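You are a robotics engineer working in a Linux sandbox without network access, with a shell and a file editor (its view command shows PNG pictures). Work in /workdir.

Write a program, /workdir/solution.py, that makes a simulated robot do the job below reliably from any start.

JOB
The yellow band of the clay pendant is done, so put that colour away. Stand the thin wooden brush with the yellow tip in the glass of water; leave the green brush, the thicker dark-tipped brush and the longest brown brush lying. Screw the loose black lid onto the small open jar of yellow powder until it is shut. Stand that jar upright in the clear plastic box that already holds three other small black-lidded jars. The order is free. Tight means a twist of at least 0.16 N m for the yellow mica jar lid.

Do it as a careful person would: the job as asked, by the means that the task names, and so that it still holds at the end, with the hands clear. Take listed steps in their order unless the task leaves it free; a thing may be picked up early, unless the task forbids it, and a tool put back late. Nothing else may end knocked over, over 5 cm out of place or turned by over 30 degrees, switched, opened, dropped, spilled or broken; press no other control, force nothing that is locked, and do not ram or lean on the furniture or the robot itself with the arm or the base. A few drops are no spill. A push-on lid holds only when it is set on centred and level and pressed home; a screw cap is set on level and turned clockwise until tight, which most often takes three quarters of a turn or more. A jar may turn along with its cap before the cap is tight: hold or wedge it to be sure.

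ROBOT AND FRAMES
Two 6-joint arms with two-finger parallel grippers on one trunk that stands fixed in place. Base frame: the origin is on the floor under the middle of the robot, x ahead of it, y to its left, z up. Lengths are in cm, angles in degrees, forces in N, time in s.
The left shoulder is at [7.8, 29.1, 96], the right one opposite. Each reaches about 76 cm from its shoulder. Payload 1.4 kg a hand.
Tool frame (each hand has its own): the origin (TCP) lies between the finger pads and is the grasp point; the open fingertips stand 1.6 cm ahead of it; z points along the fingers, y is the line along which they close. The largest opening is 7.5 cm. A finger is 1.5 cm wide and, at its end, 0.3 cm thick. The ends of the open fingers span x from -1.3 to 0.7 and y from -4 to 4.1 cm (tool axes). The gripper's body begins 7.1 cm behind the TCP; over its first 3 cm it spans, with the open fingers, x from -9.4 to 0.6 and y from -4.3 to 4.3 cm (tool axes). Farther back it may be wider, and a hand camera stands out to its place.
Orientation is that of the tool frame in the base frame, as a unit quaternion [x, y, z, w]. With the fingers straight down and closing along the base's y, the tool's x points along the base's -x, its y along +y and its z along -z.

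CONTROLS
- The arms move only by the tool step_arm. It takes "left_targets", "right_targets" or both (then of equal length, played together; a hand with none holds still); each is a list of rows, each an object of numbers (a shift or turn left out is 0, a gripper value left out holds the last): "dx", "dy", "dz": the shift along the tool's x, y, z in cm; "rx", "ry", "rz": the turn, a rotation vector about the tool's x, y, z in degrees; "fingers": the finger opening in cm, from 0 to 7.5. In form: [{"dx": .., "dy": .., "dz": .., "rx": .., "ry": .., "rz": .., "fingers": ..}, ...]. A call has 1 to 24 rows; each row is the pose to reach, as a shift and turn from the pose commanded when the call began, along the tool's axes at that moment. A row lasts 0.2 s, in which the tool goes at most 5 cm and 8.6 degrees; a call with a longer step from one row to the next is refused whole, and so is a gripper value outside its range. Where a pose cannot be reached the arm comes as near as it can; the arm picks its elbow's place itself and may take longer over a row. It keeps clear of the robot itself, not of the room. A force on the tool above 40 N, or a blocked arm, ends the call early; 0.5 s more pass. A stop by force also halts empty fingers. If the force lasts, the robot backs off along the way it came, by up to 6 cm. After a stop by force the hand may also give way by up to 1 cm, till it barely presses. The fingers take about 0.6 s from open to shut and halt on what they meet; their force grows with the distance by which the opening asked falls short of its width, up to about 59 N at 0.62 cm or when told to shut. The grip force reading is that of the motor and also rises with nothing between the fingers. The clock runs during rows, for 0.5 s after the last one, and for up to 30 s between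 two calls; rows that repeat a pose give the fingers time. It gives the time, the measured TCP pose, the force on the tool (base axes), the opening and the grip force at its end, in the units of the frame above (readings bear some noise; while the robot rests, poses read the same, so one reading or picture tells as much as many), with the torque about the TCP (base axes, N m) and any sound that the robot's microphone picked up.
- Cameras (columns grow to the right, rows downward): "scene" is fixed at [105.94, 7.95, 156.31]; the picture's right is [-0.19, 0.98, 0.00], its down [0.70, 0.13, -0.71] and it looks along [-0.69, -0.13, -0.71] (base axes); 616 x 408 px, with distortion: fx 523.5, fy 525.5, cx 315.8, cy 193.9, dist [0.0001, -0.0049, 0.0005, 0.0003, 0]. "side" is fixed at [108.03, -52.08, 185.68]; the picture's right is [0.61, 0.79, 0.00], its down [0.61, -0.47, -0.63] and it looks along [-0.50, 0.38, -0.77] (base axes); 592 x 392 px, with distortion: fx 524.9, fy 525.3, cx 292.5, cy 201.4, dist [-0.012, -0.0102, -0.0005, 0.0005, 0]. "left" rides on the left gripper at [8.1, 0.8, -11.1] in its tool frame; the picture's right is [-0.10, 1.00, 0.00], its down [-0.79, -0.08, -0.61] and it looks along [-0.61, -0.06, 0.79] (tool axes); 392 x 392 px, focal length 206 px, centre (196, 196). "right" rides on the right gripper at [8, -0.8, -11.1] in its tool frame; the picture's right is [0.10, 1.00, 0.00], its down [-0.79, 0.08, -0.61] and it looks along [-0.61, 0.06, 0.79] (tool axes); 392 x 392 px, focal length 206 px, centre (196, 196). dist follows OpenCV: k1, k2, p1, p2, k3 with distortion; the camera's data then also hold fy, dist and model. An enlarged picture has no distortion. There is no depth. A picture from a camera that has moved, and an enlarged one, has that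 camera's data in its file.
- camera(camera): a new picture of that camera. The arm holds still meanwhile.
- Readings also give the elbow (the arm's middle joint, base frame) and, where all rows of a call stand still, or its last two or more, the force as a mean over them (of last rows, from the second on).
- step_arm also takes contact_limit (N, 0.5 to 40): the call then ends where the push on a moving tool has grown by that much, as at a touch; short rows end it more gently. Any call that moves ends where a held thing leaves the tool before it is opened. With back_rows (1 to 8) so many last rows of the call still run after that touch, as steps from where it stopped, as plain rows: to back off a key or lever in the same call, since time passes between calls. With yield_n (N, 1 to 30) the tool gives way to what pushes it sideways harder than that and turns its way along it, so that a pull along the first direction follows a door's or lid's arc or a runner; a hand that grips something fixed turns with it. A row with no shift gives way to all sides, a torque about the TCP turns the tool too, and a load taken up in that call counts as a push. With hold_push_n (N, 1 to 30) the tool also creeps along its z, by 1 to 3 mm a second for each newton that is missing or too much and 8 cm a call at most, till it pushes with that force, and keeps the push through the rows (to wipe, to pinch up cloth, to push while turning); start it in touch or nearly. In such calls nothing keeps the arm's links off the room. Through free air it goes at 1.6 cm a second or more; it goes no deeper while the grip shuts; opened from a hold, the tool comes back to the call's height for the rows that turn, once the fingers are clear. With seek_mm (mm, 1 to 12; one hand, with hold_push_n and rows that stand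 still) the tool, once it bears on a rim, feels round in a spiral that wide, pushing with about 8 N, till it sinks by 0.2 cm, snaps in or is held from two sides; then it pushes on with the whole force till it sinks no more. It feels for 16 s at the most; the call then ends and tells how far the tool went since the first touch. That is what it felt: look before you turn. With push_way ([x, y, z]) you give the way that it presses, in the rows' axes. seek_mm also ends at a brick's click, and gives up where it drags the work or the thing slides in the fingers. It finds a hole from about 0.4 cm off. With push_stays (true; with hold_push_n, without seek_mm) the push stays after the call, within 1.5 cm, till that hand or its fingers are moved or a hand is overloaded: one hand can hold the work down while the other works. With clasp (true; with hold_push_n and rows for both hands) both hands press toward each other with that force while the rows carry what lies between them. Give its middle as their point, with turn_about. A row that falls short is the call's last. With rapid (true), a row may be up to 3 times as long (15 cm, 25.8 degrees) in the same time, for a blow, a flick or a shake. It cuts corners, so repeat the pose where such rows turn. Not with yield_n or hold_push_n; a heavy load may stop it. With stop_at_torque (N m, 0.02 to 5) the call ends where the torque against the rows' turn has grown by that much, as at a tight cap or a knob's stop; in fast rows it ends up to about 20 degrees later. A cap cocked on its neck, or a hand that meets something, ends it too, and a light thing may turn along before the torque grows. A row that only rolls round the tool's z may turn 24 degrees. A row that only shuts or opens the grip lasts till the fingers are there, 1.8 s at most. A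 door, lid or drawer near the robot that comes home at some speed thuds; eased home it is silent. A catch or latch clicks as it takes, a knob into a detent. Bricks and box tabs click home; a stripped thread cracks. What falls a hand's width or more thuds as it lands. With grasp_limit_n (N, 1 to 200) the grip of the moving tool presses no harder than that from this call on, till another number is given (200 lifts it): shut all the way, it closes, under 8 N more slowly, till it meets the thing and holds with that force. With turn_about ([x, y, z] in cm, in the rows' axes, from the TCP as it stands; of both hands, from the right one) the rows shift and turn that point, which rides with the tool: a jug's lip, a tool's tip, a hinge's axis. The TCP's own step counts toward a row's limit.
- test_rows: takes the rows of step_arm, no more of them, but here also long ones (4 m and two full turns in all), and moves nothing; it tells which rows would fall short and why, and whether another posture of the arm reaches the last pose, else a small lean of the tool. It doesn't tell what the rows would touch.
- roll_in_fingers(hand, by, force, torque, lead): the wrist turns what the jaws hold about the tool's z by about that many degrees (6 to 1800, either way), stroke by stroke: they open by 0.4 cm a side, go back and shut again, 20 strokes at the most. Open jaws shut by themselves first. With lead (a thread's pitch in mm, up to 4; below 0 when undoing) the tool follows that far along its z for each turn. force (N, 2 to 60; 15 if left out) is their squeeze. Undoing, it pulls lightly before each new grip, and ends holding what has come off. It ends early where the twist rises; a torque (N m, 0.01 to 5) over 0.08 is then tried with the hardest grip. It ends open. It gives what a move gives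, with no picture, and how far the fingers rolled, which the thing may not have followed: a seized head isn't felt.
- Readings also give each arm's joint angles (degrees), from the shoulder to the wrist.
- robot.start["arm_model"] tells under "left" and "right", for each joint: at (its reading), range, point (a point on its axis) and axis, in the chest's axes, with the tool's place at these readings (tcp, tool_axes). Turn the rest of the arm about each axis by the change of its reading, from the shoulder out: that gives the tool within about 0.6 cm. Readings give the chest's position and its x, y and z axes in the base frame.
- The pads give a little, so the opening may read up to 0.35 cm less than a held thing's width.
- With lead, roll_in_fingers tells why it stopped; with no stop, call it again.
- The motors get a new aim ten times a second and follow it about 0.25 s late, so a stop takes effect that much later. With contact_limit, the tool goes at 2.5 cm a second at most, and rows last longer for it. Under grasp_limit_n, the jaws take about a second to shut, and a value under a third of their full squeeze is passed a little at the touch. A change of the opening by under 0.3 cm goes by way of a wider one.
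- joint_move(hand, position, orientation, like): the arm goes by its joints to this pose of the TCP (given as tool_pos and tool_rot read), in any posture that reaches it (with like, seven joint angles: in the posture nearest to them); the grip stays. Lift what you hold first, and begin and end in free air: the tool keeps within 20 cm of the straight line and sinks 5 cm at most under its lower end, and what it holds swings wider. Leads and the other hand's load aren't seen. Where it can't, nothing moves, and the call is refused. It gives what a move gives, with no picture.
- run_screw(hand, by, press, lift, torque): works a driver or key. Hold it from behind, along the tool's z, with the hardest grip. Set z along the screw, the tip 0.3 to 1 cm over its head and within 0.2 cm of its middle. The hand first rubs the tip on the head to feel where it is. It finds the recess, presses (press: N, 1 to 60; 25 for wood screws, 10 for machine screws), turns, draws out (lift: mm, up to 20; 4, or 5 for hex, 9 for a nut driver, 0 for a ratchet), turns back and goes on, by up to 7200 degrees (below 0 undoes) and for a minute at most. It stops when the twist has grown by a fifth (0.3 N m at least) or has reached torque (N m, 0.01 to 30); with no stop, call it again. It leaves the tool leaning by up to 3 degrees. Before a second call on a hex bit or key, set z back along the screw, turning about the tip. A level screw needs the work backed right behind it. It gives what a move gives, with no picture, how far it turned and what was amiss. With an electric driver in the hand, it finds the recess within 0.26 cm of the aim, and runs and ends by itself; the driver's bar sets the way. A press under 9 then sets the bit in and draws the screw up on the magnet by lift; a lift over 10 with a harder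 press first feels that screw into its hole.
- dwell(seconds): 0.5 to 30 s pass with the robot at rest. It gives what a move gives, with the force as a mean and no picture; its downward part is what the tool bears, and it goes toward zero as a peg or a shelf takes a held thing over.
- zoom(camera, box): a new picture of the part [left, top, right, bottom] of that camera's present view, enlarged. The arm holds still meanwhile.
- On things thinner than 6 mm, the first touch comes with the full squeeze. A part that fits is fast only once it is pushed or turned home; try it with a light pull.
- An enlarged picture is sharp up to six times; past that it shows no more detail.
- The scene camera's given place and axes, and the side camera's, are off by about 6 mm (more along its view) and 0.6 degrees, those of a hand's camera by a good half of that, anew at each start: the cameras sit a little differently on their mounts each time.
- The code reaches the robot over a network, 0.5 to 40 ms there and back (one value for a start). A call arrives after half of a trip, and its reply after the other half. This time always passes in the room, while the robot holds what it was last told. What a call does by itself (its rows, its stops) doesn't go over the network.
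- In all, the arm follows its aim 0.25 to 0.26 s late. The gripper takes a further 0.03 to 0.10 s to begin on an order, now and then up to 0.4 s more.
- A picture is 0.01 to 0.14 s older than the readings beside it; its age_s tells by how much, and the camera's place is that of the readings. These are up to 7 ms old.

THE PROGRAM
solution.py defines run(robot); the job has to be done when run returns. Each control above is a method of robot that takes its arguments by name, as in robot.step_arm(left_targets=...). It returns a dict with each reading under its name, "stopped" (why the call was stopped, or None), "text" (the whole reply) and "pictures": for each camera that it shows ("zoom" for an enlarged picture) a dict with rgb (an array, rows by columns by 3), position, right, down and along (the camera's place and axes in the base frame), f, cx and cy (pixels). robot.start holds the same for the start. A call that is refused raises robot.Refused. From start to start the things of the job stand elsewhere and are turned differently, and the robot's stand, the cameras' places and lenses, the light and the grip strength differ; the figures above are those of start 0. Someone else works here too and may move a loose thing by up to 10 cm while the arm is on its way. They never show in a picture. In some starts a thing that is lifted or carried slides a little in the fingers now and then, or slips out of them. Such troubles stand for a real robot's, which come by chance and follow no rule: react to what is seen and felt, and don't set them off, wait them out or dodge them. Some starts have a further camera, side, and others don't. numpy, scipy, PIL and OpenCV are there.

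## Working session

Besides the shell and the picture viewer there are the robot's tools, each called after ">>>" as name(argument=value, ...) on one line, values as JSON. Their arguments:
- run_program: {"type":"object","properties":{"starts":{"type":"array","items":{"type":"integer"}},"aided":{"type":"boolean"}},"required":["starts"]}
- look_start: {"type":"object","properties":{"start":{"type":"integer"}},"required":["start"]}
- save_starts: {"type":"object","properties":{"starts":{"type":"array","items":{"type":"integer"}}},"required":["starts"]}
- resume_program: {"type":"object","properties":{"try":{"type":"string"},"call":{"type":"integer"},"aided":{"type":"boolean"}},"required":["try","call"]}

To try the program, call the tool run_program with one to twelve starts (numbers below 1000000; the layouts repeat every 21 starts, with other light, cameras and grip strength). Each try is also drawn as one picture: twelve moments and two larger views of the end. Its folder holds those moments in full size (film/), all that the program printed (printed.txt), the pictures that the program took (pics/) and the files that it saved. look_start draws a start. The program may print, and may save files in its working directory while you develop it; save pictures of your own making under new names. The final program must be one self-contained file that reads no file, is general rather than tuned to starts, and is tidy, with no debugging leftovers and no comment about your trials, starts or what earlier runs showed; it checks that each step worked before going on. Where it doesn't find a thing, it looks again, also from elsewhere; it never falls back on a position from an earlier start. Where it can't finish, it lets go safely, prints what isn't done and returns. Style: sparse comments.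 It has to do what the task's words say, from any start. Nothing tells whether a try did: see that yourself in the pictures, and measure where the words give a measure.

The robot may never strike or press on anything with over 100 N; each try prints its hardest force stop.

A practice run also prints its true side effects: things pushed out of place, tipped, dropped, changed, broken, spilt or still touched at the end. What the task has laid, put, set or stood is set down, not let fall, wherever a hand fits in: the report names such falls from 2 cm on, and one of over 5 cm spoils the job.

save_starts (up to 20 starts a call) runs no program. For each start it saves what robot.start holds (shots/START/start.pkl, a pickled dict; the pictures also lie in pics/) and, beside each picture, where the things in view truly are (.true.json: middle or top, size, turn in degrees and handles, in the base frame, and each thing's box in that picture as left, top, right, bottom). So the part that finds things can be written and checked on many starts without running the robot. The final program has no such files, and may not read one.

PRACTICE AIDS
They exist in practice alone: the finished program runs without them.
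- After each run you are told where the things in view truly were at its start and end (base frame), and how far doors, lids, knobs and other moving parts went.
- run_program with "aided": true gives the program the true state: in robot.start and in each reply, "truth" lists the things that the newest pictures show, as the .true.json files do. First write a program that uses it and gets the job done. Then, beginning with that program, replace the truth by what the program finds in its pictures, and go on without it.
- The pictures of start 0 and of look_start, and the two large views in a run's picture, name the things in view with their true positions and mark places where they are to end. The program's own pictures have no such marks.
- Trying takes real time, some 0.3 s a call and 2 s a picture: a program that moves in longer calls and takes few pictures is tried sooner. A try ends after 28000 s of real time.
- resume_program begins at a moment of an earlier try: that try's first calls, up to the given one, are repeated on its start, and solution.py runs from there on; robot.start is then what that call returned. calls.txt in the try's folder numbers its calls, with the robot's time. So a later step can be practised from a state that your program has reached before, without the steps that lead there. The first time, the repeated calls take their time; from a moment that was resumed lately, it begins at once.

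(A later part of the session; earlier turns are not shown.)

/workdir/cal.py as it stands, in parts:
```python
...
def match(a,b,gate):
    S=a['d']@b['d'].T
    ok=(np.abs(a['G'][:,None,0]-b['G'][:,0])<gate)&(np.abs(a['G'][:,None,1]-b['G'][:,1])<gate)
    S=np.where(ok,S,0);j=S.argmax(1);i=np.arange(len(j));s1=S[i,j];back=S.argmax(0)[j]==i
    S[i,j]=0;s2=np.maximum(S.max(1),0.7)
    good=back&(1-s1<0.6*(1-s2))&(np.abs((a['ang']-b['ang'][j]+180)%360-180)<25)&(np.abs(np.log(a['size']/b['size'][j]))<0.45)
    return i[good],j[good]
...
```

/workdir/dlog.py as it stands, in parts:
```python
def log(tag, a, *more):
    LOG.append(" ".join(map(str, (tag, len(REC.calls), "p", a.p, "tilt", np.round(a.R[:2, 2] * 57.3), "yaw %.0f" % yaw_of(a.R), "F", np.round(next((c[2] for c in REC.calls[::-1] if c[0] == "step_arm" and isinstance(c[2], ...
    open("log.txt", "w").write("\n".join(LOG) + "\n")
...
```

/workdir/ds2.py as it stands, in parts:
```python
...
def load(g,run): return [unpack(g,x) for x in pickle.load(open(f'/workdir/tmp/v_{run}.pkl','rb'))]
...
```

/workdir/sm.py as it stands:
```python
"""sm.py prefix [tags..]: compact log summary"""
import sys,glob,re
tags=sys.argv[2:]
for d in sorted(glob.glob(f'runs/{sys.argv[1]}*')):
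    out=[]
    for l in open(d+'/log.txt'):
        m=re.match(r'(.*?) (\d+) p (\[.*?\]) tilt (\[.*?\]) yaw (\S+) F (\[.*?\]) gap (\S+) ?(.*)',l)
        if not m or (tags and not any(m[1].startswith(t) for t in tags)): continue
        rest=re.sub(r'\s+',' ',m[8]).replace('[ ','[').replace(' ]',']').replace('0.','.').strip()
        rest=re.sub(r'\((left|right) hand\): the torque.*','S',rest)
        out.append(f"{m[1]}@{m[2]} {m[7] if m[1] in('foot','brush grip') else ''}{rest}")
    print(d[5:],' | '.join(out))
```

>>> run_program(starts=[15015,26883,39417,71002,118650,205311,299997,371234,458763,522222,699300,808080])

```text
start 15015: the program ran to its end; ended at 400 s after 258 calls; force stops 0; side effects: none; picture: runs/034_start15015/film.png
truly, at the start (base frame, cm): round paint brush middle [36.2, 16.5, 80.4], turned 92.0 degrees; water cup top [39.5, 3.1, 80.7], turned -90.0 degrees; yellow mica jar middle [46.1, 15.5, 81.8], turned 161.0 degrees; clear pigment box top [63.9, -15.6, 80.1], turned -116.0 degrees; short paint brush middle [39.2, 14.5, 80.4], turned -79.0 degrees; order form middle [37.1, -23.2, 80.0], its own corners [[30.6, -9.0, 80.1], [29.6, -36.9, 80.0], [43.6, -37.4, 80.0], [44.6, -9.5, 80.0]], 100% lying open; brush water glass middle [39.5, 3.2, 83.9], turned -90.0 degrees; thin paint brush middle [42.4, 16.7, 80.4], turned -69.0 degrees; yellow mica jar lid middle [43.0, 9.0, 80.8], turned -90.0 degrees; clay scrap middle [49.0, -24.4, 84.6], turned 168.0 degrees; clear plastic bag middle [48.8, -24.3, 84.5]; packing slip middle [47.4, -19.8, 80.0], its own corners [[42.7, -8.7, 80.0], [38.9, -28.3, 80.0], [52.1, -30.9, 80.0], [55.9, -11.3, 80.0]], 100% lying open; clay scrap middle [48.8, -24.6, 83.9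], turned -124.0 degrees; long paint brush middle [44.9, -0.8, 80.5], turned -7.0 degrees; paper scrap middle [43.7, 26.5, 80.3], its own corners [[37.3, 29.0, 80.7], [43.1, 19.7, 81.3], [50.2, 23.9, 80.8], [44.3, 33.4, 80.4]], 100% lying open; clay scrap middle [49.2, -24.3, 83.2], turned -170.0 degrees
truly, at the end (base frame, cm): round paint brush middle [42.3, 1.0, 88.6], turned 142.0 degrees; water cup top [39.5, 3.1, 80.6], turned -90.0 degrees; yellow mica jar middle [67.0, -13.8, 81.8], turned -177.0 degrees; clear pigment box top [63.9, -15.6, 80.1], turned -116.0 degrees; order form middle [37.1, -23.2, 80.0], its own corners [[30.6, -9.0, 80.1], [29.6, -36.9, 80.0], [43.6, -37.4, 80.0], [44.6, -9.5, 80.0]], 100% lying open; paper scrap middle [43.7, 26.5, 80.3], its own corners [[37.3, 29.0, 80.7], [43.1, 19.7, 81.3], [50.2, 23.9, 80.8], [44.3, 33.4, 80.4]], 100% lying open; clay scrap middle [49.0, -24.4, 84.6], turned 168.0 degrees; oval clay pendant middle [45.0, 27.3, 80.3], turned -60.0 degrees; clear plastic bag middle [48.8, -24.3, 84.5]; clay scrap middle [48.8, -24.6, 83.9], turned -124.0 degrees; paper wipe middle [41.8, -42.8, 80.6], its own corners [[36.2, -38.9, 80.9], [36.4, -46.9, 81.0], [47.3, -46.7, 81.1], [47.1, -38.4, 81.1]], 73% lying open; short paint brush middle [39.2, 14.5, 80.4], turned -79.0 degrees; clay scrap middle [49.2, -24.3, 83.2], turned -170.0 degrees; clay scrap middle [48.7, -24.6, 82.4], turned -138.0 degrees; thin paint brush middle [42.4, 16.7, 80.4], turned -69.0 degrees; purple mica jar lid middle [50.3, 34.9, 83.0], turned 92.0 degrees
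calls 258

start 26883: the program ran to its end; ended at 347 s after 222 calls; force stops 0; side effects: none; picture: runs/034_start26883/film.png
truly, at the start (base frame, cm): round paint brush middle [36.2, 16.5, 80.4], turned 92.0 degrees; water cup top [39.5, 3.1, 80.7], turned -90.0 degrees; yellow mica jar middle [46.1, 15.5, 81.8], turned 161.0 degrees; clear pigment box top [63.9, -15.6, 80.1], turned -116.0 degrees; short paint brush middle [39.2, 14.5, 80.4], turned -79.0 degrees; brush water glass middle [39.5, 3.2, 83.9], turned -90.0 degrees; thin paint brush middle [42.4, 16.7, 80.4], turned -69.0 degrees; yellow mica jar lid middle [43.0, 9.0, 80.8], turned -90.0 degrees; paper scrap middle [43.7, 26.5, 80.3], its own corners [[37.3, 29.0, 80.7], [43.1, 19.7, 81.3], [50.2, 23.9, 80.8], [44.3, 33.4, 80.4]], 100% lying open; oval clay pendant middle [45.0, 27.3, 80.3], turned -60.0 degrees; order form middle [37.1, -23.2, 80.0], its own corners [[30.6, -9.0, 80.1], [29.6, -36.9, 80.0], [43.6, -37.4, 80.0], [44.6, -9.5, 80.0]], 100% lying open; long paint brush middle [44.9, -0.8, 80.5], turned -7.0 degrees; silicone mat middle [48.5, 17.3, 80.1], turned -90.0 degrees; needle tool middle [51.8, 18.8, 80.5], turned -32.0 degrees; glitter pot lid middle [47.9, 2.9, 80.9], turned -70.0 degrees; bead pot lid middle [52.2, 11.6, 81.2], turned 67.0 degrees
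truly, at the end (base frame, cm): round paint brush middle [41.9, 0.6, 88.7], turned 129.0 degrees; water cup top [39.5, 3.1, 80.6], turned -90.0 degrees; yellow mica jar middle [67.6, -13.5, 81.8], turned -168.0 degrees; clear pigment box top [63.9, -15.6, 80.1], turned -116.0 degrees; order form middle [37.1, -23.2, 80.0], its own corners [[30.6, -9.0, 80.1], [29.6, -36.9, 80.0], [43.6, -37.4, 80.0], [44.6, -9.5, 80.0]], 100% lying open; paper scrap middle [43.7, 26.5, 80.3], its own corners [[37.3, 29.0, 80.7], [43.1, 19.7, 81.3], [50.2, 23.9, 80.8], [44.3, 33.4, 80.4]], 100% lying open; clay scrap middle [49.0, -24.4, 84.6], turned 168.0 degrees; clear plastic bag middle [48.8, -24.3, 84.5]; clay scrap middle [48.8, -24.6, 83.9], turned -124.0 degrees; oval clay pendant middle [45.0, 27.3, 80.3], turned -60.0 degrees; paper wipe middle [41.8, -42.8, 80.6], its own corners [[36.2, -38.9, 80.9], [36.4, -46.9, 81.0], [47.3, -46.7, 81.1], [47.1, -38.4, 81.1]], 73% lying open; short paint brush middle [39.2, 14.5, 80.4], turned -79.0 degrees; clay scrap middle [49.2, -24.3, 83.2], turned -170.0 degrees; clay scrap middle [48.7, -24.6, 82.4], turned -138.0 degrees; thin paint brush middle [42.4, 16.7, 80.4], turned -69.0 degrees; purple mica jar lid middle [50.3, 34.9, 83.0], turned 92.0 degrees
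calls 222

start 39417: the program ran to its end; ended at 365 s after 232 calls; force stops 0; side effects: none; picture: runs/034_start39417/film.png
truly, at the start (base frame, cm): round paint brush middle [36.2, 16.5, 80.4], turned 92.0 degrees; water cup top [39.5, 3.1, 80.7], turned -90.0 degrees; yellow mica jar middle [46.1, 15.5, 81.8], turned 161.0 degrees; clear pigment box top [63.9, -15.6, 80.1], turned -116.0 degrees; short paint brush middle [39.2, 14.5, 80.4], turned -79.0 degrees; brush water glass middle [39.5, 3.2, 83.9], turned -90.0 degrees; thin paint brush middle [42.4, 16.7, 80.4], turned -69.0 degrees; yellow mica jar lid middle [43.0, 9.0, 80.8], turned -90.0 degrees; paper scrap middle [43.7, 26.5, 80.3], its own corners [[37.3, 29.0, 80.7], [43.1, 19.7, 81.3], [50.2, 23.9, 80.8], [44.3, 33.4, 80.4]], 100% lying open; oval clay pendant middle [45.0, 27.3, 80.3], turned -60.0 degrees; silicone mat middle [48.5, 17.3, 80.1], turned -90.0 degrees; order form middle [37.1, -23.2, 80.0], its own corners [[30.6, -9.0, 80.1], [29.6, -36.9, 80.0], [43.6, -37.4, 80.0], [44.6, -9.5, 80.0]], 100% lying open; needle tool middle [51.8, 18.8, 80.5], turned -32.0 degrees; glitter pot lid middle [47.9, 2.9, 80.9], turned -70.0 degrees; bead pot lid middle [52.2, 11.6, 81.2], turned 67.0 degrees; glitter pot middle [47.9, 2.9, 80.6], turned -70.0 degrees
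truly, at the end (base frame, cm): round paint brush middle [42.6, 1.6, 88.7], turned 148.0 degrees; water cup top [39.5, 3.1, 80.6], turned -90.0 degrees; yellow mica jar middle [67.6, -13.6, 81.8], turned -163.0 degrees; clear pigment box top [63.9, -15.6, 80.1], turned -116.0 degrees; order form middle [37.1, -23.2, 80.0], its own corners [[30.6, -9.0, 80.1], [29.6, -36.9, 80.0], [43.6, -37.4, 80.0], [44.6, -9.5, 80.0]], 100% lying open; paper scrap middle [43.7, 26.5, 80.3], its own corners [[37.3, 29.0, 80.7], [43.1, 19.7, 81.3], [50.2, 23.9, 80.8], [44.3, 33.4, 80.4]], 100% lying open; oval clay pendant middle [45.0, 27.3, 80.3], turned -60.0 degrees; clay scrap middle [49.0, -24.4, 84.6], turned 168.0 degrees; clear plastic bag middle [48.8, -24.3, 84.5]; clay scrap middle [48.8, -24.6, 83.9], turned -124.0 degrees; short paint brush middle [39.2, 14.5, 80.4], turned -79.0 degrees; paper wipe middle [41.8, -42.8, 80.6], its own corners [[36.2, -38.9, 80.9], [36.4, -46.9, 81.0], [47.3, -46.7, 81.1], [47.1, -38.4, 81.1]], 73% lying open; thin paint brush middle [42.4, 16.7, 80.4], turned -69.0 degrees; clay scrap middle [49.2, -24.3, 83.2], turned -170.0 degrees; purple mica jar lid middle [50.3, 34.9, 83.0], turned 92.0 degrees; clay scrap middle [48.7, -24.6, 82.4], turned -138.0 degrees
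calls 232

start 71002: the program ran to its end; ended at 355 s after 219 calls; force stops 0; side effects: none; picture: runs/034_start71002/film.png
truly, at the start (base frame, cm): round paint brush middle [31.2, 11.5, 80.4], turned 92.0 degrees; water cup top [34.5, -1.9, 80.7], turned -90.0 degrees; yellow mica jar middle [41.1, 10.5, 81.8], turned 161.0 degrees; clear pigment box top [58.9, -20.6, 80.1], turned -116.0 degrees; short paint brush middle [34.2, 9.5, 80.4], turned -79.0 degrees; thin paint brush middle [37.4, 11.7, 80.4], turned -69.0 degrees; yellow mica jar lid middle [38.0, 4.0, 80.8], turned -90.0 degrees; paper scrap middle [38.7, 21.5, 80.3], its own corners [[32.3, 24.0, 80.7], [38.1, 14.7, 81.3], [45.2, 18.9, 80.8], [39.3, 28.4, 80.4]], 100% lying open; brush water glass middle [34.5, -1.8, 83.9], turned -90.0 degrees; oval clay pendant middle [40.0, 22.3, 80.3], turned -60.0 degrees; silicone mat middle [43.5, 12.3, 80.1], turned -90.0 degrees; needle tool middle [46.8, 13.8, 80.5], turned -32.0 degrees; order form middle [32.1, -28.2, 80.0], its own corners [[25.6, -14.0, 80.1], [24.6, -41.9, 80.0], [38.6, -42.4, 80.0], [39.6, -14.5, 80.0]], 100% lying open; long paint brush middle [39.9, -5.8, 80.5], turned -7.0 degrees; bead pot lid middle [47.2, 6.6, 81.2], turned 67.0 degrees; clay scrap middle [44.0, -29.4, 84.6], turned 168.0 degrees
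truly, at the end (base frame, cm): round paint brush middle [36.7, -4.6, 88.7], turned 128.0 degrees; water cup top [34.5, -1.9, 80.6], turned -90.0 degrees; yellow mica jar middle [62.4, -17.9, 81.8], turned -133.0 degrees; clear pigment box top [58.9, -20.6, 80.1], turned -116.0 degrees; order form middle [32.1, -28.2, 80.0], its own corners [[25.6, -14.0, 80.1], [24.6, -41.9, 80.0], [38.6, -42.4, 80.0], [39.6, -14.5, 80.0]], 100% lying open; clay scrap middle [44.0, -29.4, 84.6], turned 168.0 degrees; clear plastic bag middle [43.8, -29.3, 84.5]; clay scrap middle [43.8, -29.6, 83.9], turned -124.0 degrees; clay scrap middle [44.2, -29.3, 83.2], turned -170.0 degrees; clay scrap middle [43.7, -29.6, 82.4], turned -138.0 degrees; paper scrap middle [38.7, 21.5, 80.3], its own corners [[32.3, 24.0, 80.7], [38.1, 14.7, 81.3], [45.2, 18.9, 80.8], [39.3, 28.4, 80.4]], 100% lying open; purple mica jar lid middle [45.3, 29.9, 83.0], turned 92.0 degrees; oval clay pendant middle [40.0, 22.3, 80.3], turned -60.0 degrees; clay scrap middle [44.0, -29.5, 81.5], turned -164.0 degrees; clay scrap middle [43.9, -29.5, 80.7], turned -150.0 degrees; packing slip middle [42.4, -24.8, 80.0], its own corners [[37.7, -13.7, 80.0], [33.9, -33.3, 80.0], [47.1, -35.9, 80.0], [50.9, -16.3, 80.0]], 100% lying open
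calls 219

start 118650: the program ran to its end; ended at 375 s after 250 calls; force stops 0; side effects: none; picture: runs/034_start118650/film.png
truly, at the start (base frame, cm): round paint brush middle [36.2, 16.5, 80.4], turned 92.0 degrees; water cup top [39.5, 3.1, 80.7], turned -90.0 degrees; yellow mica jar middle [46.1, 15.5, 81.8], turned 161.0 degrees; clear pigment box top [63.9, -15.6, 80.1], turned -116.0 degrees; brush water glass middle [39.5, 3.2, 83.9], turned -90.0 degrees; order form middle [37.1, -23.2, 80.0], its own corners [[30.6, -9.0, 80.1], [29.6, -36.9, 80.0], [43.6, -37.4, 80.0], [44.6, -9.5, 80.0]], 100% lying open; long paint brush middle [44.9, -0.8, 80.5], turned -7.0 degrees; packing slip middle [47.4, -19.8, 80.0], its own corners [[42.7, -8.7, 80.0], [38.9, -28.3, 80.0], [52.1, -30.9, 80.0], [55.9, -11.3, 80.0]], 100% lying open; yellow mica jar lid middle [43.0, 9.0, 80.8], turned -90.0 degrees; glitter pot lid middle [47.9, 2.9, 80.9], turned -70.0 degrees; clay scrap middle [49.0, -24.4, 84.6], turned 168.0 degrees; clear plastic bag middle [48.8, -24.3, 84.5]; glitter pot middle [47.9, 2.9, 80.6], turned -70.0 degrees; clay scrap middle [48.8, -24.6, 83.9], turned -124.0 degrees; clay scrap middle [49.2, -24.3, 83.2], turned -170.0 degrees; clay scrap middle [48.7, -24.6, 82.4], turned -138.0 degrees
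truly, at the end (base frame, cm): round paint brush middle [42.2, 0.9, 88.6], turned 140.0 degrees; water cup top [39.5, 3.1, 80.6], turned -90.0 degrees; yellow mica jar middle [67.1, -14.1, 81.8], turned -154.0 degrees; clear pigment box top [63.9, -15.6, 80.1], turned -116.0 degrees; order form middle [37.1, -23.2, 80.0], its own corners [[30.6, -9.0, 80.1], [29.6, -36.9, 80.0], [43.6, -37.4, 80.0], [44.6, -9.5, 80.0]], 100% lying open; paper scrap middle [43.7, 26.5, 80.3], its own corners [[37.3, 29.0, 80.7], [43.1, 19.7, 81.3], [50.2, 23.9, 80.8], [44.3, 33.4, 80.4]], 100% lying open; clay scrap middle [49.0, -24.4, 84.6], turned 168.0 degrees; oval clay pendant middle [45.0, 27.3, 80.3], turned -60.0 degrees; clear plastic bag middle [48.8, -24.3, 84.5]; clay scrap middle [48.8, -24.6, 83.9], turned -124.0 degrees; paper wipe middle [41.8, -42.8, 80.6], its own corners [[36.2, -38.9, 80.9], [36.4, -46.9, 81.0], [47.3, -46.7, 81.1], [47.1, -38.4, 81.1]], 73% lying open; short paint brush middle [39.2, 14.5, 80.4], turned -79.0 degrees; clay scrap middle [49.2, -24.3, 83.2], turned -170.0 degrees; clay scrap middle [48.7, -24.6, 82.4], turned -138.0 degrees; thin paint brush middle [42.4, 16.7, 80.4], turned -69.0 degrees; purple mica jar lid middle [50.3, 34.9, 83.0], turned 92.0 degrees
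calls 250

start 205311: the program ran to its end; ended at 346 s after 223 calls; force stops 0; side effects: none; picture: runs/034_start205311/film.png
truly, at the start (base frame, cm): round paint brush middle [36.2, 11.5, 80.4], turned 92.0 degrees; water cup top [39.5, -1.9, 80.7], turned -90.0 degrees; yellow mica jar middle [46.1, 10.5, 81.8], turned 161.0 degrees; clear pigment box top [63.9, -20.6, 80.1], turned -116.0 degrees; brush water glass middle [39.5, -1.8, 83.9], turned -90.0 degrees; order form middle [37.1, -28.2, 80.0], its own corners [[30.6, -14.0, 80.1], [29.6, -41.9, 80.0], [43.6, -42.4, 80.0], [44.6, -14.5, 80.0]], 100% lying open; short paint brush middle [39.2, 9.5, 80.4], turned -79.0 degrees; thin paint brush middle [42.4, 11.7, 80.4], turned -69.0 degrees; long paint brush middle [44.9, -5.8, 80.5], turned -7.0 degrees; paper scrap middle [43.7, 21.5, 80.3], its own corners [[37.3, 24.0, 80.7], [43.1, 14.7, 81.3], [50.2, 18.9, 80.8], [44.3, 28.4, 80.4]], 100% lying open; packing slip middle [47.4, -24.8, 80.0], its own corners [[42.7, -13.7, 80.0], [38.9, -33.3, 80.0], [52.1, -35.9, 80.0], [55.9, -16.3, 80.0]], 100% lying open; clay scrap middle [49.0, -29.4, 84.6], turned 168.0 degrees; yellow mica jar lid middle [43.0, 4.0, 80.8], turned -90.0 degrees; clear plastic bag middle [48.8, -29.3, 84.5]; oval clay pendant middle [45.0, 22.3, 80.3], turned -60.0 degrees; clay scrap middle [48.8, -29.6, 83.9], turned -124.0 degrees
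truly, at the end (base frame, cm): round paint brush middle [41.7, -4.6, 88.7], turned 128.0 degrees; water cup top [39.5, -1.9, 80.6], turned -90.0 degrees; yellow mica jar middle [67.5, -18.7, 81.8], turned -129.0 degrees; clear pigment box top [63.9, -20.6, 80.1], turned -116.0 degrees; order form middle [37.1, -28.2, 80.0], its own corners [[30.6, -14.0, 80.1], [29.6, -41.9, 80.0], [43.6, -42.4, 80.0], [44.6, -14.5, 80.0]], 100% lying open; clay scrap middle [49.0, -29.4, 84.6], turned 168.0 degrees; clear plastic bag middle [48.8, -29.3, 84.5]; clay scrap middle [48.8, -29.6, 83.9], turned -124.0 degrees; paper scrap middle [43.7, 21.5, 80.3], its own corners [[37.3, 24.0, 80.7], [43.1, 14.7, 81.3], [50.2, 18.9, 80.8], [44.3, 28.4, 80.4]], 100% lying open; clay scrap middle [49.2, -29.3, 83.2], turned -170.0 degrees; clay scrap middle [48.7, -29.6, 82.4], turned -138.0 degrees; oval clay pendant middle [45.0, 22.3, 80.3], turned -60.0 degrees; purple mica jar lid middle [50.3, 29.9, 83.0], turned 92.0 degrees; clay scrap middle [49.0, -29.5, 81.5], turned -164.0 degrees; packing slip middle [47.4, -24.8, 80.0], its own corners [[42.7, -13.7, 80.0], [38.9, -33.3, 80.0], [52.1, -35.9, 80.0], [55.9, -16.3, 80.0]], 100% lying open; clay scrap middle [48.9, -29.5, 80.7], turned -150.0 degrees
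calls 223

start 299997: the program ran to its end; ended at 343 s after 226 calls; force stops 0; side effects: none; picture: runs/034_start299997/film.png
truly, at the start (base frame, cm): round paint brush middle [31.2, 11.5, 80.4], turned 92.0 degrees; water cup top [34.5, -1.9, 80.7], turned -90.0 degrees; yellow mica jar middle [41.1, 10.5, 81.8], turned 161.0 degrees; clear pigment box top [58.9, -20.6, 80.1], turned -116.0 degrees; short paint brush middle [34.2, 9.5, 80.4], turned -79.0 degrees; thin paint brush middle [37.4, 11.7, 80.4], turned -69.0 degrees; brush water glass middle [34.5, -1.8, 83.9], turned -90.0 degrees; paper scrap middle [38.7, 21.5, 80.3], its own corners [[32.3, 24.0, 80.7], [38.1, 14.7, 81.3], [45.2, 18.9, 80.8], [39.3, 28.4, 80.4]], 100% lying open; oval clay pendant middle [40.0, 22.3, 80.3], turned -60.0 degrees; yellow mica jar lid middle [38.0, 4.0, 80.8], turned -90.0 degrees; order form middle [32.1, -28.2, 80.0], its own corners [[25.6, -14.0, 80.1], [24.6, -41.9, 80.0], [38.6, -42.4, 80.0], [39.6, -14.5, 80.0]], 100% lying open; long paint brush middle [39.9, -5.8, 80.5], turned -7.0 degrees; silicone mat middle [43.5, 12.3, 80.1], turned -90.0 degrees; needle tool middle [46.8, 13.8, 80.5], turned -32.0 degrees; clay scrap middle [44.0, -29.4, 84.6], turned 168.0 degrees; packing slip middle [42.4, -24.8, 80.0], its own corners [[37.7, -13.7, 80.0], [33.9, -33.3, 80.0], [47.1, -35.9, 80.0], [50.9, -16.3, 80.0]], 100% lying open
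truly, at the end (base frame, cm): round paint brush middle [37.3, -3.9, 88.6], turned 143.0 degrees; water cup top [34.5, -1.9, 80.6], turned -90.0 degrees; yellow mica jar middle [62.1, -18.9, 81.8], turned -138.0 degrees; clear pigment box top [58.9, -20.6, 80.1], turned -116.0 degrees; order form middle [32.1, -28.2, 80.0], its own corners [[25.6, -14.0, 80.1], [24.6, -41.9, 80.0], [38.6, -42.4, 80.0], [39.6, -14.5, 80.0]], 100% lying open; clay scrap middle [44.0, -29.4, 84.6], turned 168.0 degrees; clear plastic bag middle [43.8, -29.3, 84.5]; clay scrap middle [43.8, -29.6, 83.9], turned -124.0 degrees; clay scrap middle [44.2, -29.3, 83.2], turned -170.0 degrees; clay scrap middle [43.7, -29.6, 82.4], turned -138.0 degrees; purple mica jar lid middle [45.3, 29.9, 83.0], turned 92.0 degrees; paper scrap middle [38.7, 21.5, 80.3], its own corners [[32.3, 24.0, 80.7], [38.1, 14.7, 81.3], [45.2, 18.9, 80.8], [39.3, 28.4, 80.4]], 100% lying open; oval clay pendant middle [40.0, 22.3, 80.3], turned -60.0 degrees; clay scrap middle [44.0, -29.5, 81.5], turned -164.0 degrees; clay scrap middle [43.9, -29.5, 80.7], turned -150.0 degrees; purple mica jar middle [45.3, 29.9, 81.8], turned 92.0 degrees
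calls 226

start 371234: the program ran to its end; ended at 397 s after 267 calls; force stops 0; side effects: none; picture: runs/034_start371234/film.png
truly, at the start (base frame, cm): round paint brush middle [36.2, 11.5, 80.4], turned 92.0 degrees; water cup top [39.5, -1.9, 80.7], turned -90.0 degrees; yellow mica jar middle [46.1, 10.5, 81.8], turned 161.0 degrees; clear pigment box top [63.9, -20.6, 80.1], turned -116.0 degrees; brush water glass middle [39.5, -1.8, 83.9], turned -90.0 degrees; short paint brush middle [39.2, 9.5, 80.4], turned -79.0 degrees; long paint brush middle [44.9, -5.8, 80.5], turned -7.0 degrees; order form middle [37.1, -28.2, 80.0], its own corners [[30.6, -14.0, 80.1], [29.6, -41.9, 80.0], [43.6, -42.4, 80.0], [44.6, -14.5, 80.0]], 100% lying open; thin paint brush middle [42.4, 11.7, 80.4], turned -69.0 degrees; yellow mica jar lid middle [43.0, 4.0, 80.8], turned -90.0 degrees; glitter pot lid middle [47.9, -2.1, 80.9], turned -70.0 degrees; glitter pot middle [47.9, -2.1, 80.6], turned -70.0 degrees; paper scrap middle [43.7, 21.5, 80.3], its own corners [[37.3, 24.0, 80.7], [43.1, 14.7, 81.3], [50.2, 18.9, 80.8], [44.3, 28.4, 80.4]], 100% lying open; oval clay pendant middle [45.0, 22.3, 80.3], turned -60.0 degrees; packing slip middle [47.4, -24.8, 80.0], its own corners [[42.7, -13.7, 80.0], [38.9, -33.3, 80.0], [52.1, -35.9, 80.0], [55.9, -16.3, 80.0]], 100% lying open; silicone mat middle [48.5, 12.3, 80.1], turned -90.0 degrees
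truly, at the end (base frame, cm): round paint brush middle [42.2, -4.1, 88.6], turned 141.0 degrees; water cup top [39.5, -1.9, 80.6], turned -90.0 degrees; yellow mica jar middle [67.0, -18.9, 81.8], turned 94.0 degrees; clear pigment box top [63.9, -20.6, 80.1], turned -116.0 degrees; order form middle [37.1, -28.2, 80.0], its own corners [[30.6, -14.0, 80.1], [29.6, -41.9, 80.0], [43.6, -42.4, 80.0], [44.6, -14.5, 80.0]], 100% lying open; clay scrap middle [49.0, -29.4, 84.6], turned 168.0 degrees; clear plastic bag middle [48.8, -29.3, 84.5]; clay scrap middle [48.8, -29.6, 83.9], turned -124.0 degrees; paper scrap middle [43.7, 21.5, 80.3], its own corners [[37.3, 24.0, 80.7], [43.1, 14.7, 81.3], [50.2, 18.9, 80.8], [44.3, 28.4, 80.4]], 100% lying open; oval clay pendant middle [45.0, 22.3, 80.3], turned -60.0 degrees; clay scrap middle [49.2, -29.3, 83.2], turned -170.0 degrees; clay scrap middle [48.7, -29.6, 82.4], turned -138.0 degrees; purple mica jar lid middle [50.3, 29.9, 83.0], turned 92.0 degrees; clay scrap middle [49.0, -29.5, 81.5], turned -164.0 degrees; packing slip middle [47.4, -24.8, 80.0], its own corners [[42.7, -13.7, 80.0], [38.9, -33.3, 80.0], [52.1, -35.9, 80.0], [55.9, -16.3, 80.0]], 100% lying open; clay scrap middle [48.9, -29.5, 80.7], turned -150.0 degrees
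calls 267

start 458763: the program ran to its end; ended at 352 s after 221 calls; force stops 0; side effects: none; picture: runs/034_start458763/film.png
truly, at the start (base frame, cm): round paint brush middle [36.2, 11.5, 80.4], turned 92.0 degrees; water cup top [39.5, -1.9, 80.7], turned -90.0 degrees; yellow mica jar middle [46.1, 10.5, 81.8], turned 161.0 degrees; clear pigment box top [63.9, -20.6, 80.1], turned -116.0 degrees; short paint brush middle [39.2, 9.5, 80.4], turned -79.0 degrees; brush water glass middle [39.5, -1.8, 83.9], turned -90.0 degrees; thin paint brush middle [42.4, 11.7, 80.4], turned -69.0 degrees; yellow mica jar lid middle [43.0, 4.0, 80.8], turned -90.0 degrees; paper scrap middle [43.7, 21.5, 80.3], its own corners [[37.3, 24.0, 80.7], [43.1, 14.7, 81.3], [50.2, 18.9, 80.8], [44.3, 28.4, 80.4]], 100% lying open; long paint brush middle [44.9, -5.8, 80.5], turned -7.0 degrees; oval clay pendant middle [45.0, 22.3, 80.3], turned -60.0 degrees; order form middle [37.1, -28.2, 80.0], its own corners [[30.6, -14.0, 80.1], [29.6, -41.9, 80.0], [43.6, -42.4, 80.0], [44.6, -14.5, 80.0]], 100% lying open; silicone mat middle [48.5, 12.3, 80.1], turned -90.0 degrees; glitter pot lid middle [47.9, -2.1, 80.9], turned -70.0 degrees; needle tool middle [51.8, 13.8, 80.5], turned -32.0 degrees; glitter pot middle [47.9, -2.1, 80.6], turned -70.0 degrees
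truly, at the end (base frame, cm): round paint brush middle [42.2, -4.0, 88.6], turned 142.0 degrees; water cup top [39.5, -1.9, 80.6], turned -90.0 degrees; yellow mica jar middle [66.5, -18.5, 81.8], turned -140.0 degrees; clear pigment box top [63.9, -20.6, 80.1], turned -116.0 degrees; order form middle [37.1, -28.2, 80.0], its own corners [[30.6, -14.0, 80.1], [29.6, -41.9, 80.0], [43.6, -42.4, 80.0], [44.6, -14.5, 80.0]], 100% lying open; clay scrap middle [49.0, -29.4, 84.6], turned 168.0 degrees; clear plastic bag middle [48.8, -29.3, 84.5]; clay scrap middle [48.8, -29.6, 83.9], turned -124.0 degrees; paper scrap middle [43.7, 21.5, 80.3], its own corners [[37.3, 24.0, 80.7], [43.1, 14.7, 81.3], [50.2, 18.9, 80.8], [44.3, 28.4, 80.4]], 100% lying open; oval clay pendant middle [45.0, 22.3, 80.3], turned -60.0 degrees; clay scrap middle [49.2, -29.3, 83.2], turned -170.0 degrees; clay scrap middle [48.7, -29.6, 82.4], turned -138.0 degrees; purple mica jar lid middle [50.3, 29.9, 83.0], turned 92.0 degrees; clay scrap middle [49.0, -29.5, 81.5], turned -164.0 degrees; packing slip middle [47.4, -24.8, 80.0], its own corners [[42.7, -13.7, 80.0], [38.9, -33.3, 80.0], [52.1, -35.9, 80.0], [55.9, -16.3, 80.0]], 100% lying open; purple mica jar middle [50.3, 29.9, 81.8], turned 92.0 degrees
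calls 221

start 522222: the program ran to its end; ended at 364 s after 232 calls; force stops 0; side effects: none; picture: runs/034_start522222/film.png
truly, at the start (base frame, cm): round paint brush middle [36.2, 11.5, 80.4], turned 92.0 degrees; water cup top [39.5, -1.9, 80.7], turned -90.0 degrees; yellow mica jar middle [46.1, 10.5, 81.8], turned 161.0 degrees; clear pigment box top [63.9, -20.6, 80.1], turned -116.0 degrees; short paint brush middle [39.2, 9.5, 80.4], turned -79.0 degrees; thin paint brush middle [42.4, 11.7, 80.4], turned -69.0 degrees; brush water glass middle [39.5, -1.8, 83.9], turned -90.0 degrees; yellow mica jar lid middle [43.0, 4.0, 80.8], turned -90.0 degrees; paper scrap middle [43.7, 21.5, 80.3], its own corners [[37.3, 24.0, 80.7], [43.1, 14.7, 81.3], [50.2, 18.9, 80.8], [44.3, 28.4, 80.4]], 100% lying open; order form middle [37.1, -28.2, 80.0], its own corners [[30.6, -14.0, 80.1], [29.6, -41.9, 80.0], [43.6, -42.4, 80.0], [44.6, -14.5, 80.0]], 100% lying open; oval clay pendant middle [45.0, 22.3, 80.3], turned -60.0 degrees; long paint brush middle [44.9, -5.8, 80.5], turned -7.0 degrees; silicone mat middle [48.5, 12.3, 80.1], turned -90.0 degrees; needle tool middle [51.8, 13.8, 80.5], turned -32.0 degrees; packing slip middle [47.4, -24.8, 80.0], its own corners [[42.7, -13.7, 80.0], [38.9, -33.3, 80.0], [52.1, -35.9, 80.0], [55.9, -16.3, 80.0]], 100% lying open; clay scrap middle [49.0, -29.4, 84.6], turned 168.0 degrees
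truly, at the end (base frame, cm): round paint brush middle [41.6, -4.7, 88.7], turned 129.0 degrees; water cup top [39.5, -1.9, 80.6], turned -90.0 degrees; yellow mica jar middle [67.4, -18.8, 81.8], turned -179.0 degrees; clear pigment box top [63.9, -20.6, 80.1], turned -116.0 degrees; order form middle [37.1, -28.2, 80.0], its own corners [[30.6, -14.0, 80.1], [29.6, -41.9, 80.0], [43.6, -42.4, 80.0], [44.6, -14.5, 80.0]], 100% lying open; clay scrap middle [49.0, -29.4, 84.6], turned 168.0 degrees; clear plastic bag middle [48.8, -29.3, 84.5]; clay scrap middle [48.8, -29.6, 83.9], turned -124.0 degrees; paper scrap middle [43.7, 21.5, 80.3], its own corners [[37.3, 24.0, 80.7], [43.1, 14.7, 81.3], [50.2, 18.9, 80.8], [44.3, 28.4, 80.4]], 100% lying open; oval clay pendant middle [45.0, 22.3, 80.3], turned -60.0 degrees; clay scrap middle [49.2, -29.3, 83.2], turned -170.0 degrees; clay scrap middle [48.7, -29.6, 82.4], turned -138.0 degrees; purple mica jar lid middle [50.3, 29.9, 83.0], turned 92.0 degrees; clay scrap middle [49.0, -29.5, 81.5], turned -164.0 degrees; packing slip middle [47.4, -24.8, 80.0], its own corners [[42.7, -13.7, 80.0], [38.9, -33.3, 80.0], [52.1, -35.9, 80.0], [55.9, -16.3, 80.0]], 100% lying open; clay scrap middle [48.9, -29.5, 80.7], turned -150.0 degrees
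calls 232

start 699300: the program ran to its end; ended at 385 s after 256 calls; force stops 0; side effects: none; picture: runs/034_start699300/film.png
truly, at the start (base frame, cm): round paint brush middle [36.2, 16.5, 80.4], turned 92.0 degrees; water cup top [39.5, 3.1, 80.7], turned -90.0 degrees; yellow mica jar middle [46.1, 15.5, 81.8], turned 161.0 degrees; clear pigment box top [63.9, -15.6, 80.1], turned -116.0 degrees; short paint brush middle [39.2, 14.5, 80.4], turned -79.0 degrees; thin paint brush middle [42.4, 16.7, 80.4], turned -69.0 degrees; paper scrap middle [43.7, 26.5, 80.3], its own corners [[37.3, 29.0, 80.7], [43.1, 19.7, 81.3], [50.2, 23.9, 80.8], [44.3, 33.4, 80.4]], 100% lying open; brush water glass middle [39.5, 3.2, 83.9], turned -90.0 degrees; oval clay pendant middle [45.0, 27.3, 80.3], turned -60.0 degrees; yellow mica jar lid middle [43.0, 9.0, 80.8], turned -90.0 degrees; silicone mat middle [48.5, 17.3, 80.1], turned -90.0 degrees; needle tool middle [51.8, 18.8, 80.5], turned -32.0 degrees; order form middle [37.1, -23.2, 80.0], its own corners [[30.6, -9.0, 80.1], [29.6, -36.9, 80.0], [43.6, -37.4, 80.0], [44.6, -9.5, 80.0]], 100% lying open; purple mica jar lid middle [50.3, 34.9, 83.0], turned 92.0 degrees; long paint brush middle [44.9, -0.8, 80.5], turned -7.0 degrees; bead pot lid middle [52.2, 11.6, 81.2], turned 67.0 degrees
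truly, at the end (base frame, cm): round paint brush middle [42.2, 0.9, 88.6], turned 141.0 degrees; water cup top [39.5, 3.1, 80.6], turned -90.0 degrees; yellow mica jar middle [67.1, -14.2, 81.8], turned -140.0 degrees; clear pigment box top [63.9, -15.6, 80.1], turned -116.0 degrees; order form middle [37.1, -23.2, 80.0], its own corners [[30.6, -9.0, 80.1], [29.6, -36.9, 80.0], [43.6, -37.4, 80.0], [44.6, -9.5, 80.0]], 100% lying open; paper scrap middle [43.7, 26.5, 80.3], its own corners [[37.3, 29.0, 80.7], [43.1, 19.7, 81.3], [50.2, 23.9, 80.8], [44.3, 33.4, 80.4]], 100% lying open; oval clay pendant middle [45.0, 27.3, 80.3], turned -60.0 degrees; clay scrap middle [49.0, -24.4, 84.6], turned 168.0 degrees; clear plastic bag middle [48.8, -24.3, 84.5]; clay scrap middle [48.8, -24.6, 83.9], turned -124.0 degrees; short paint brush middle [39.2, 14.5, 80.4], turned -79.0 degrees; paper wipe middle [41.8, -42.8, 80.6], its own corners [[36.2, -38.9, 80.9], [36.4, -46.9, 81.0], [47.3, -46.7, 81.1], [47.1, -38.4, 81.1]], 73% lying open; thin paint brush middle [42.4, 16.7, 80.4], turned -69.0 degrees; purple mica jar lid middle [50.3, 34.9, 83.0], turned 92.0 degrees; clay scrap middle [49.2, -24.3, 83.2], turned -170.0 degrees; clay scrap middle [48.7, -24.6, 82.4], turned -138.0 degrees
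calls 256

start 808080: the program ran to its end; ended at 347 s after 221 calls; force stops 0; side effects: none; picture: runs/034_start808080/film.png
truly, at the start (base frame, cm): round paint brush middle [36.2, 16.5, 80.4], turned 92.0 degrees; water cup top [39.5, 3.1, 80.7], turned -90.0 degrees; yellow mica jar middle [46.1, 15.5, 81.8], turned 161.0 degrees; clear pigment box top [63.9, -15.6, 80.1], turned -116.0 degrees; short paint brush middle [39.2, 14.5, 80.4], turned -79.0 degrees; brush water glass middle [39.5, 3.2, 83.9], turned -90.0 degrees; thin paint brush middle [42.4, 16.7, 80.4], turned -69.0 degrees; yellow mica jar lid middle [43.0, 9.0, 80.8], turned -90.0 degrees; paper scrap middle [43.7, 26.5, 80.3], its own corners [[37.3, 29.0, 80.7], [43.1, 19.7, 81.3], [50.2, 23.9, 80.8], [44.3, 33.4, 80.4]], 100% lying open; long paint brush middle [44.9, -0.8, 80.5], turned -7.0 degrees; silicone mat middle [48.5, 17.3, 80.1], turned -90.0 degrees; order form middle [37.1, -23.2, 80.0], its own corners [[30.6, -9.0, 80.1], [29.6, -36.9, 80.0], [43.6, -37.4, 80.0], [44.6, -9.5, 80.0]], 100% lying open; oval clay pendant middle [45.0, 27.3, 80.3], turned -60.0 degrees; glitter pot lid middle [47.9, 2.9, 80.9], turned -70.0 degrees; glitter pot middle [47.9, 2.9, 80.6], turned -70.0 degrees; needle tool middle [51.8, 18.8, 80.5], turned -32.0 degrees
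truly, at the end (base frame, cm): round paint brush middle [42.2, 0.9, 88.6], turned 141.0 degrees; water cup top [39.5, 3.1, 80.6], turned -90.0 degrees; yellow mica jar middle [67.0, -14.2, 81.8], turned -165.0 degrees; clear pigment box top [63.9, -15.6, 80.1], turned -116.0 degrees; order form middle [37.1, -23.2, 80.0], its own corners [[30.6, -9.0, 80.1], [29.6, -36.9, 80.0], [43.6, -37.4, 80.0], [44.6, -9.5, 80.0]], 100% lying open; paper scrap middle [43.7, 26.5, 80.3], its own corners [[37.3, 29.0, 80.7], [43.1, 19.7, 81.3], [50.2, 23.9, 80.8], [44.3, 33.4, 80.4]], 100% lying open; oval clay pendant middle [45.0, 27.3, 80.3], turned -60.0 degrees; clay scrap middle [49.0, -24.4, 84.6], turned 168.0 degrees; clear plastic bag middle [48.8, -24.3, 84.5]; clay scrap middle [48.8, -24.6, 83.9], turned -124.0 degrees; short paint brush middle [39.2, 14.5, 80.4], turned -79.0 degrees; paper wipe middle [41.8, -42.8, 80.6], its own corners [[36.2, -38.9, 80.9], [36.4, -46.9, 81.0], [47.3, -46.7, 81.1], [47.1, -38.4, 81.1]], 73% lying open; thin paint brush middle [42.4, 16.7, 80.4], turned -69.0 degrees; clay scrap middle [49.2, -24.3, 83.2], turned -170.0 degrees; purple mica jar lid middle [50.3, 34.9, 83.0], turned 92.0 degrees; clay scrap middle [48.7, -24.6, 82.4], turned -138.0 degrees
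calls 221
```

```bash
cd /workdir; cp -r src tmp/src_034; python3 sm.py 034 leaning turn 'box like' | sed 's/turn@[0-9]* //g'; python3 - <<'E'
import glob,re,numpy as np
for d in sorted(glob.glob('runs/034_*')):
    cur=[]
    for l in open(d+'/log.txt'):
        if l.startswith(('twist','seated')):
            m=re.match(r'(\w+) (\d+) p .*? yaw (\S+) F (\[.*?\]) gap \S+ (\S+) \[(.*?)\]',l)
            v=[float(x) for x in m[6].split()];cur.append(f"{float(m[5]):5.2f}({v[0]:5.2f},{v[1]:5.2f})")
            if m[1]=='seated': print(d[5:].ljust(16),m[3].rjust(4),' '.join(cur),m[4]);cur=[]
E
```

```text
034_start118650 89.62 | 89.57 | 87.93 | 4.26 S | 1.45 S | box likeness@169 .88 | leaning@250 .25 318 8 51.5
034_start15015 89.74 | 89.6 | 87.81 | 5.72 S | 1.01 S | box likeness@185 .88 | leaning@258 .28 321 4 51.5
034_start205311 89.49 | 89.19 | 87.34 | 4.52 S | .08 S | box likeness@153 .84 | leaning@223 .27 312 -4 51.5
034_start26883 89.63 | 89.45 | 88.01 | 5.2 S | 1.3 S | box likeness@151 .89 | leaning@222 .27 312 0 54.0
034_start299997 89.34 | 89.28 | 87.56 | 6.83 S | .81 S | box likeness@152 .91 | leaning@226 .3 321 4 51.5
034_start371234 88.88 | 89.07 | 87.62 | 7.87 S | 2.22 S | box likeness@187 .89 | leaning@267 .33 324 -4 51.5
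034_start39417 89.33 | 89.4 | 87.81 | 4.68 S | .97 S | box likeness@158 .86 | leaning@232 .25 336 -12 54.0
034_start458763 89.23 | 89.03 | 87.7 | 7.44 S | .02 S | box likeness@153 .88 | leaning@221 .32 327 -8 51.5
034_start522222 89.18 | 89.04 | 87.87 | 4.49 S | 1.0 S | box likeness@161 .81 | leaning@232 .29 306 4 51.5
034_start699300 89.77 | 89.42 | 88.03 | 4.33 S | .59 S | box likeness@174 .92 | leaning@256 .27 318 4 51.5
034_start71002 89.7 | 89.69 | 87.77 | 3.69 S | .39 S | box likeness@152 .86 | leaning@219 .33 306 4 51.5
034_start808080 89.32 | 89.58 | 87.93 | 6.43 S | .91 S | box likeness@149 .89 | leaning@221 .27 315 8 51.5
034_start118650    93  0.68( 0.03, 0.03)  1.03(-0.04, 0.11) [-6.  1.  2.]
034_start15015     55  0.25( 0.12, 0.01)  0.19( 0.06,-0.13)  0.18(-0.11,-0.05)  0.13(-0.18,-0.05) [-7.  2.  2.]
034_start15015     55  0.07( 0.08,-0.12)  0.02(-0.14,-0.19) -0.00(-0.21,-0.15) -0.02(-0.24,-0.15) [-10.   3.   2.]
034_start15015     78  0.07( 0.01,-0.01)  0.89(-0.14,-0.03)  0.91(-0.22, 0.03) [-6.  1.  4.]
034_start205311    83  0.88(-0.05,-0.03)  1.10( 0.01,-0.08) [-7.  2.  3.]
034_start26883     78  0.18( 0.00,-0.06)  0.79(-0.13,-0.05)  1.08(-0.22,-0.02) [-5.  1.  1.]
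034_start299997    68  0.53(-0.05,-0.03)  1.10(-0.29,-0.05)  1.09(-0.32, 0.03) [-3. -0.  2.]
034_start371234   -95  0.14( 0.16, 0.01)  0.04( 0.15,-0.12)  0.05( 0.26,-0.15)  0.06( 0.30,-0.19) [ 4. -4.  2.]
034_start371234   -95  0.05( 0.12,-0.01) -0.05( 0.12,-0.24) -0.07( 0.21,-0.11) -0.05( 0.22,-0.24) [ 1. -1.  0.]
034_start371234   -57  0.76(-0.11, 0.03)  1.09( 0.25,-0.10) [ 7. -3.  0.]
034_start39417     78  0.50( 0.05,-0.15)  0.97(-0.15,-0.03)  0.98(-0.09,-0.13) [-8.  2.  2.]
034_start458763    68  0.61(-0.04, 0.04)  1.16(-0.22,-0.01)  1.17(-0.30,-0.01) [-6.  1.  1.]
034_start522222    83  0.94(-0.13, 0.00)  1.15(-0.07,-0.01) [-6.  2.  2.]
034_start699300    78  0.13( 0.12,-0.08)  0.82(-0.24, 0.01)  1.01(-0.19,-0.07) [-4.  1.  1.]
034_start71002     68  0.18( 0.00,-0.10)  1.02(-0.21, 0.08)  1.08(-0.20,-0.00) [-4.  2.  4.]
034_start808080    93  0.78(-0.10,-0.01)  0.99(-0.01,-0.09) [-4.  1.  3.]
```

```bash
cd /workdir && python3 - <<'E'
import pickle,glob,numpy as np
from scipy.spatial.transform import Rotation as Ro
for d in sorted(glob.glob('runs/034_*'))[:12]:
    C=pickle.load(open(d+'/rec.pkl','rb'))['calls'];out=[]
    for n,(name,kw,r) in enumerate(C):
        if name=='step_arm' and 'stop_at_torque' in kw and (r['stopped'] or len(kw['left_targets'])<24):
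            z=Ro.from_quat(r['left_tool_rot']).as_matrix()[:,2]
            out.append('%s L%.2f R%.2f'%('STOP' if r['stopped'] else 'free',np.dot(r['left_wrist_torque'],z),np.dot(r['right_wrist_torque'],z)))
    print(d[5:].ljust(16),' | '.join(out))
print([r['stopped'] for n,k,r in C if isinstance(r,dict) and r.get('stopped')])
print({l for n,k,r in C if isinstance(r,dict) for l in r['text'].splitlines() if 'sound' in l.lower() or 'micro' in l.lower()})
E
```

```text
034_start118650  free L-0.11 R-0.04 | free L-0.13 R-0.00 | free L-0.38 R0.18 | STOP L-0.05 R0.08 | STOP L-0.01 R-0.02
034_start15015   free L-0.06 R-0.04 | free L-0.05 R0.00 | free L-0.31 R0.19 | STOP L-0.06 R0.10 | STOP L-0.04 R0.03
034_start205311  free L-0.12 R0.04 | free L-0.10 R0.02 | free L-0.37 R0.23 | STOP L-0.08 R0.12 | STOP L0.03 R0.08
034_start26883   free L-0.06 R0.01 | free L-0.11 R0.08 | free L-0.37 R0.28 | STOP L-0.03 R0.10 | STOP L-0.06 R0.09
034_start299997  free L-0.10 R0.05 | free L-0.11 R0.09 | free L-0.40 R0.19 | STOP L-0.07 R0.10 | STOP L0.02 R0.02
034_start371234  free L-0.04 R-0.04 | free L-0.11 R0.01 | free L-0.37 R0.26 | STOP L-0.08 R0.06 | STOP L-0.04 R0.09
034_start39417   free L-0.10 R0.06 | free L-0.14 R0.04 | free L-0.38 R0.25 | STOP L-0.09 R0.07 | STOP L0.03 R-0.02
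034_start458763  free L-0.12 R0.05 | free L-0.10 R-0.01 | free L-0.35 R0.22 | STOP L-0.01 R0.11 | STOP L-0.07 R0.11
034_start522222  free L-0.12 R0.01 | free L-0.17 R0.07 | free L-0.41 R0.22 | STOP L0.01 R0.00 | STOP L-0.03 R0.06
034_start699300  free L-0.12 R-0.02 | free L-0.15 R0.02 | free L-0.37 R0.18 | STOP L-0.08 R0.06 | STOP L0.02 R0.09
034_start71002   free L-0.10 R0.06 | free L-0.11 R0.06 | free L-0.40 R0.28 | STOP L-0.05 R0.06 | STOP L0.00 R-0.01
034_start808080  free L-0.10 R0.05 | free L-0.14 R0.05 | free L-0.33 R0.23 | STOP L-0.07 R0.05 | STOP L-0.04 R0.01
['stopped in row 4 (left hand): the torque grew by the amount asked; the commanded pose is now the measured one', 'stopped in row 3 (left hand): the torque grew by the amount asked; the commanded pose is now the measured one']
set()
```

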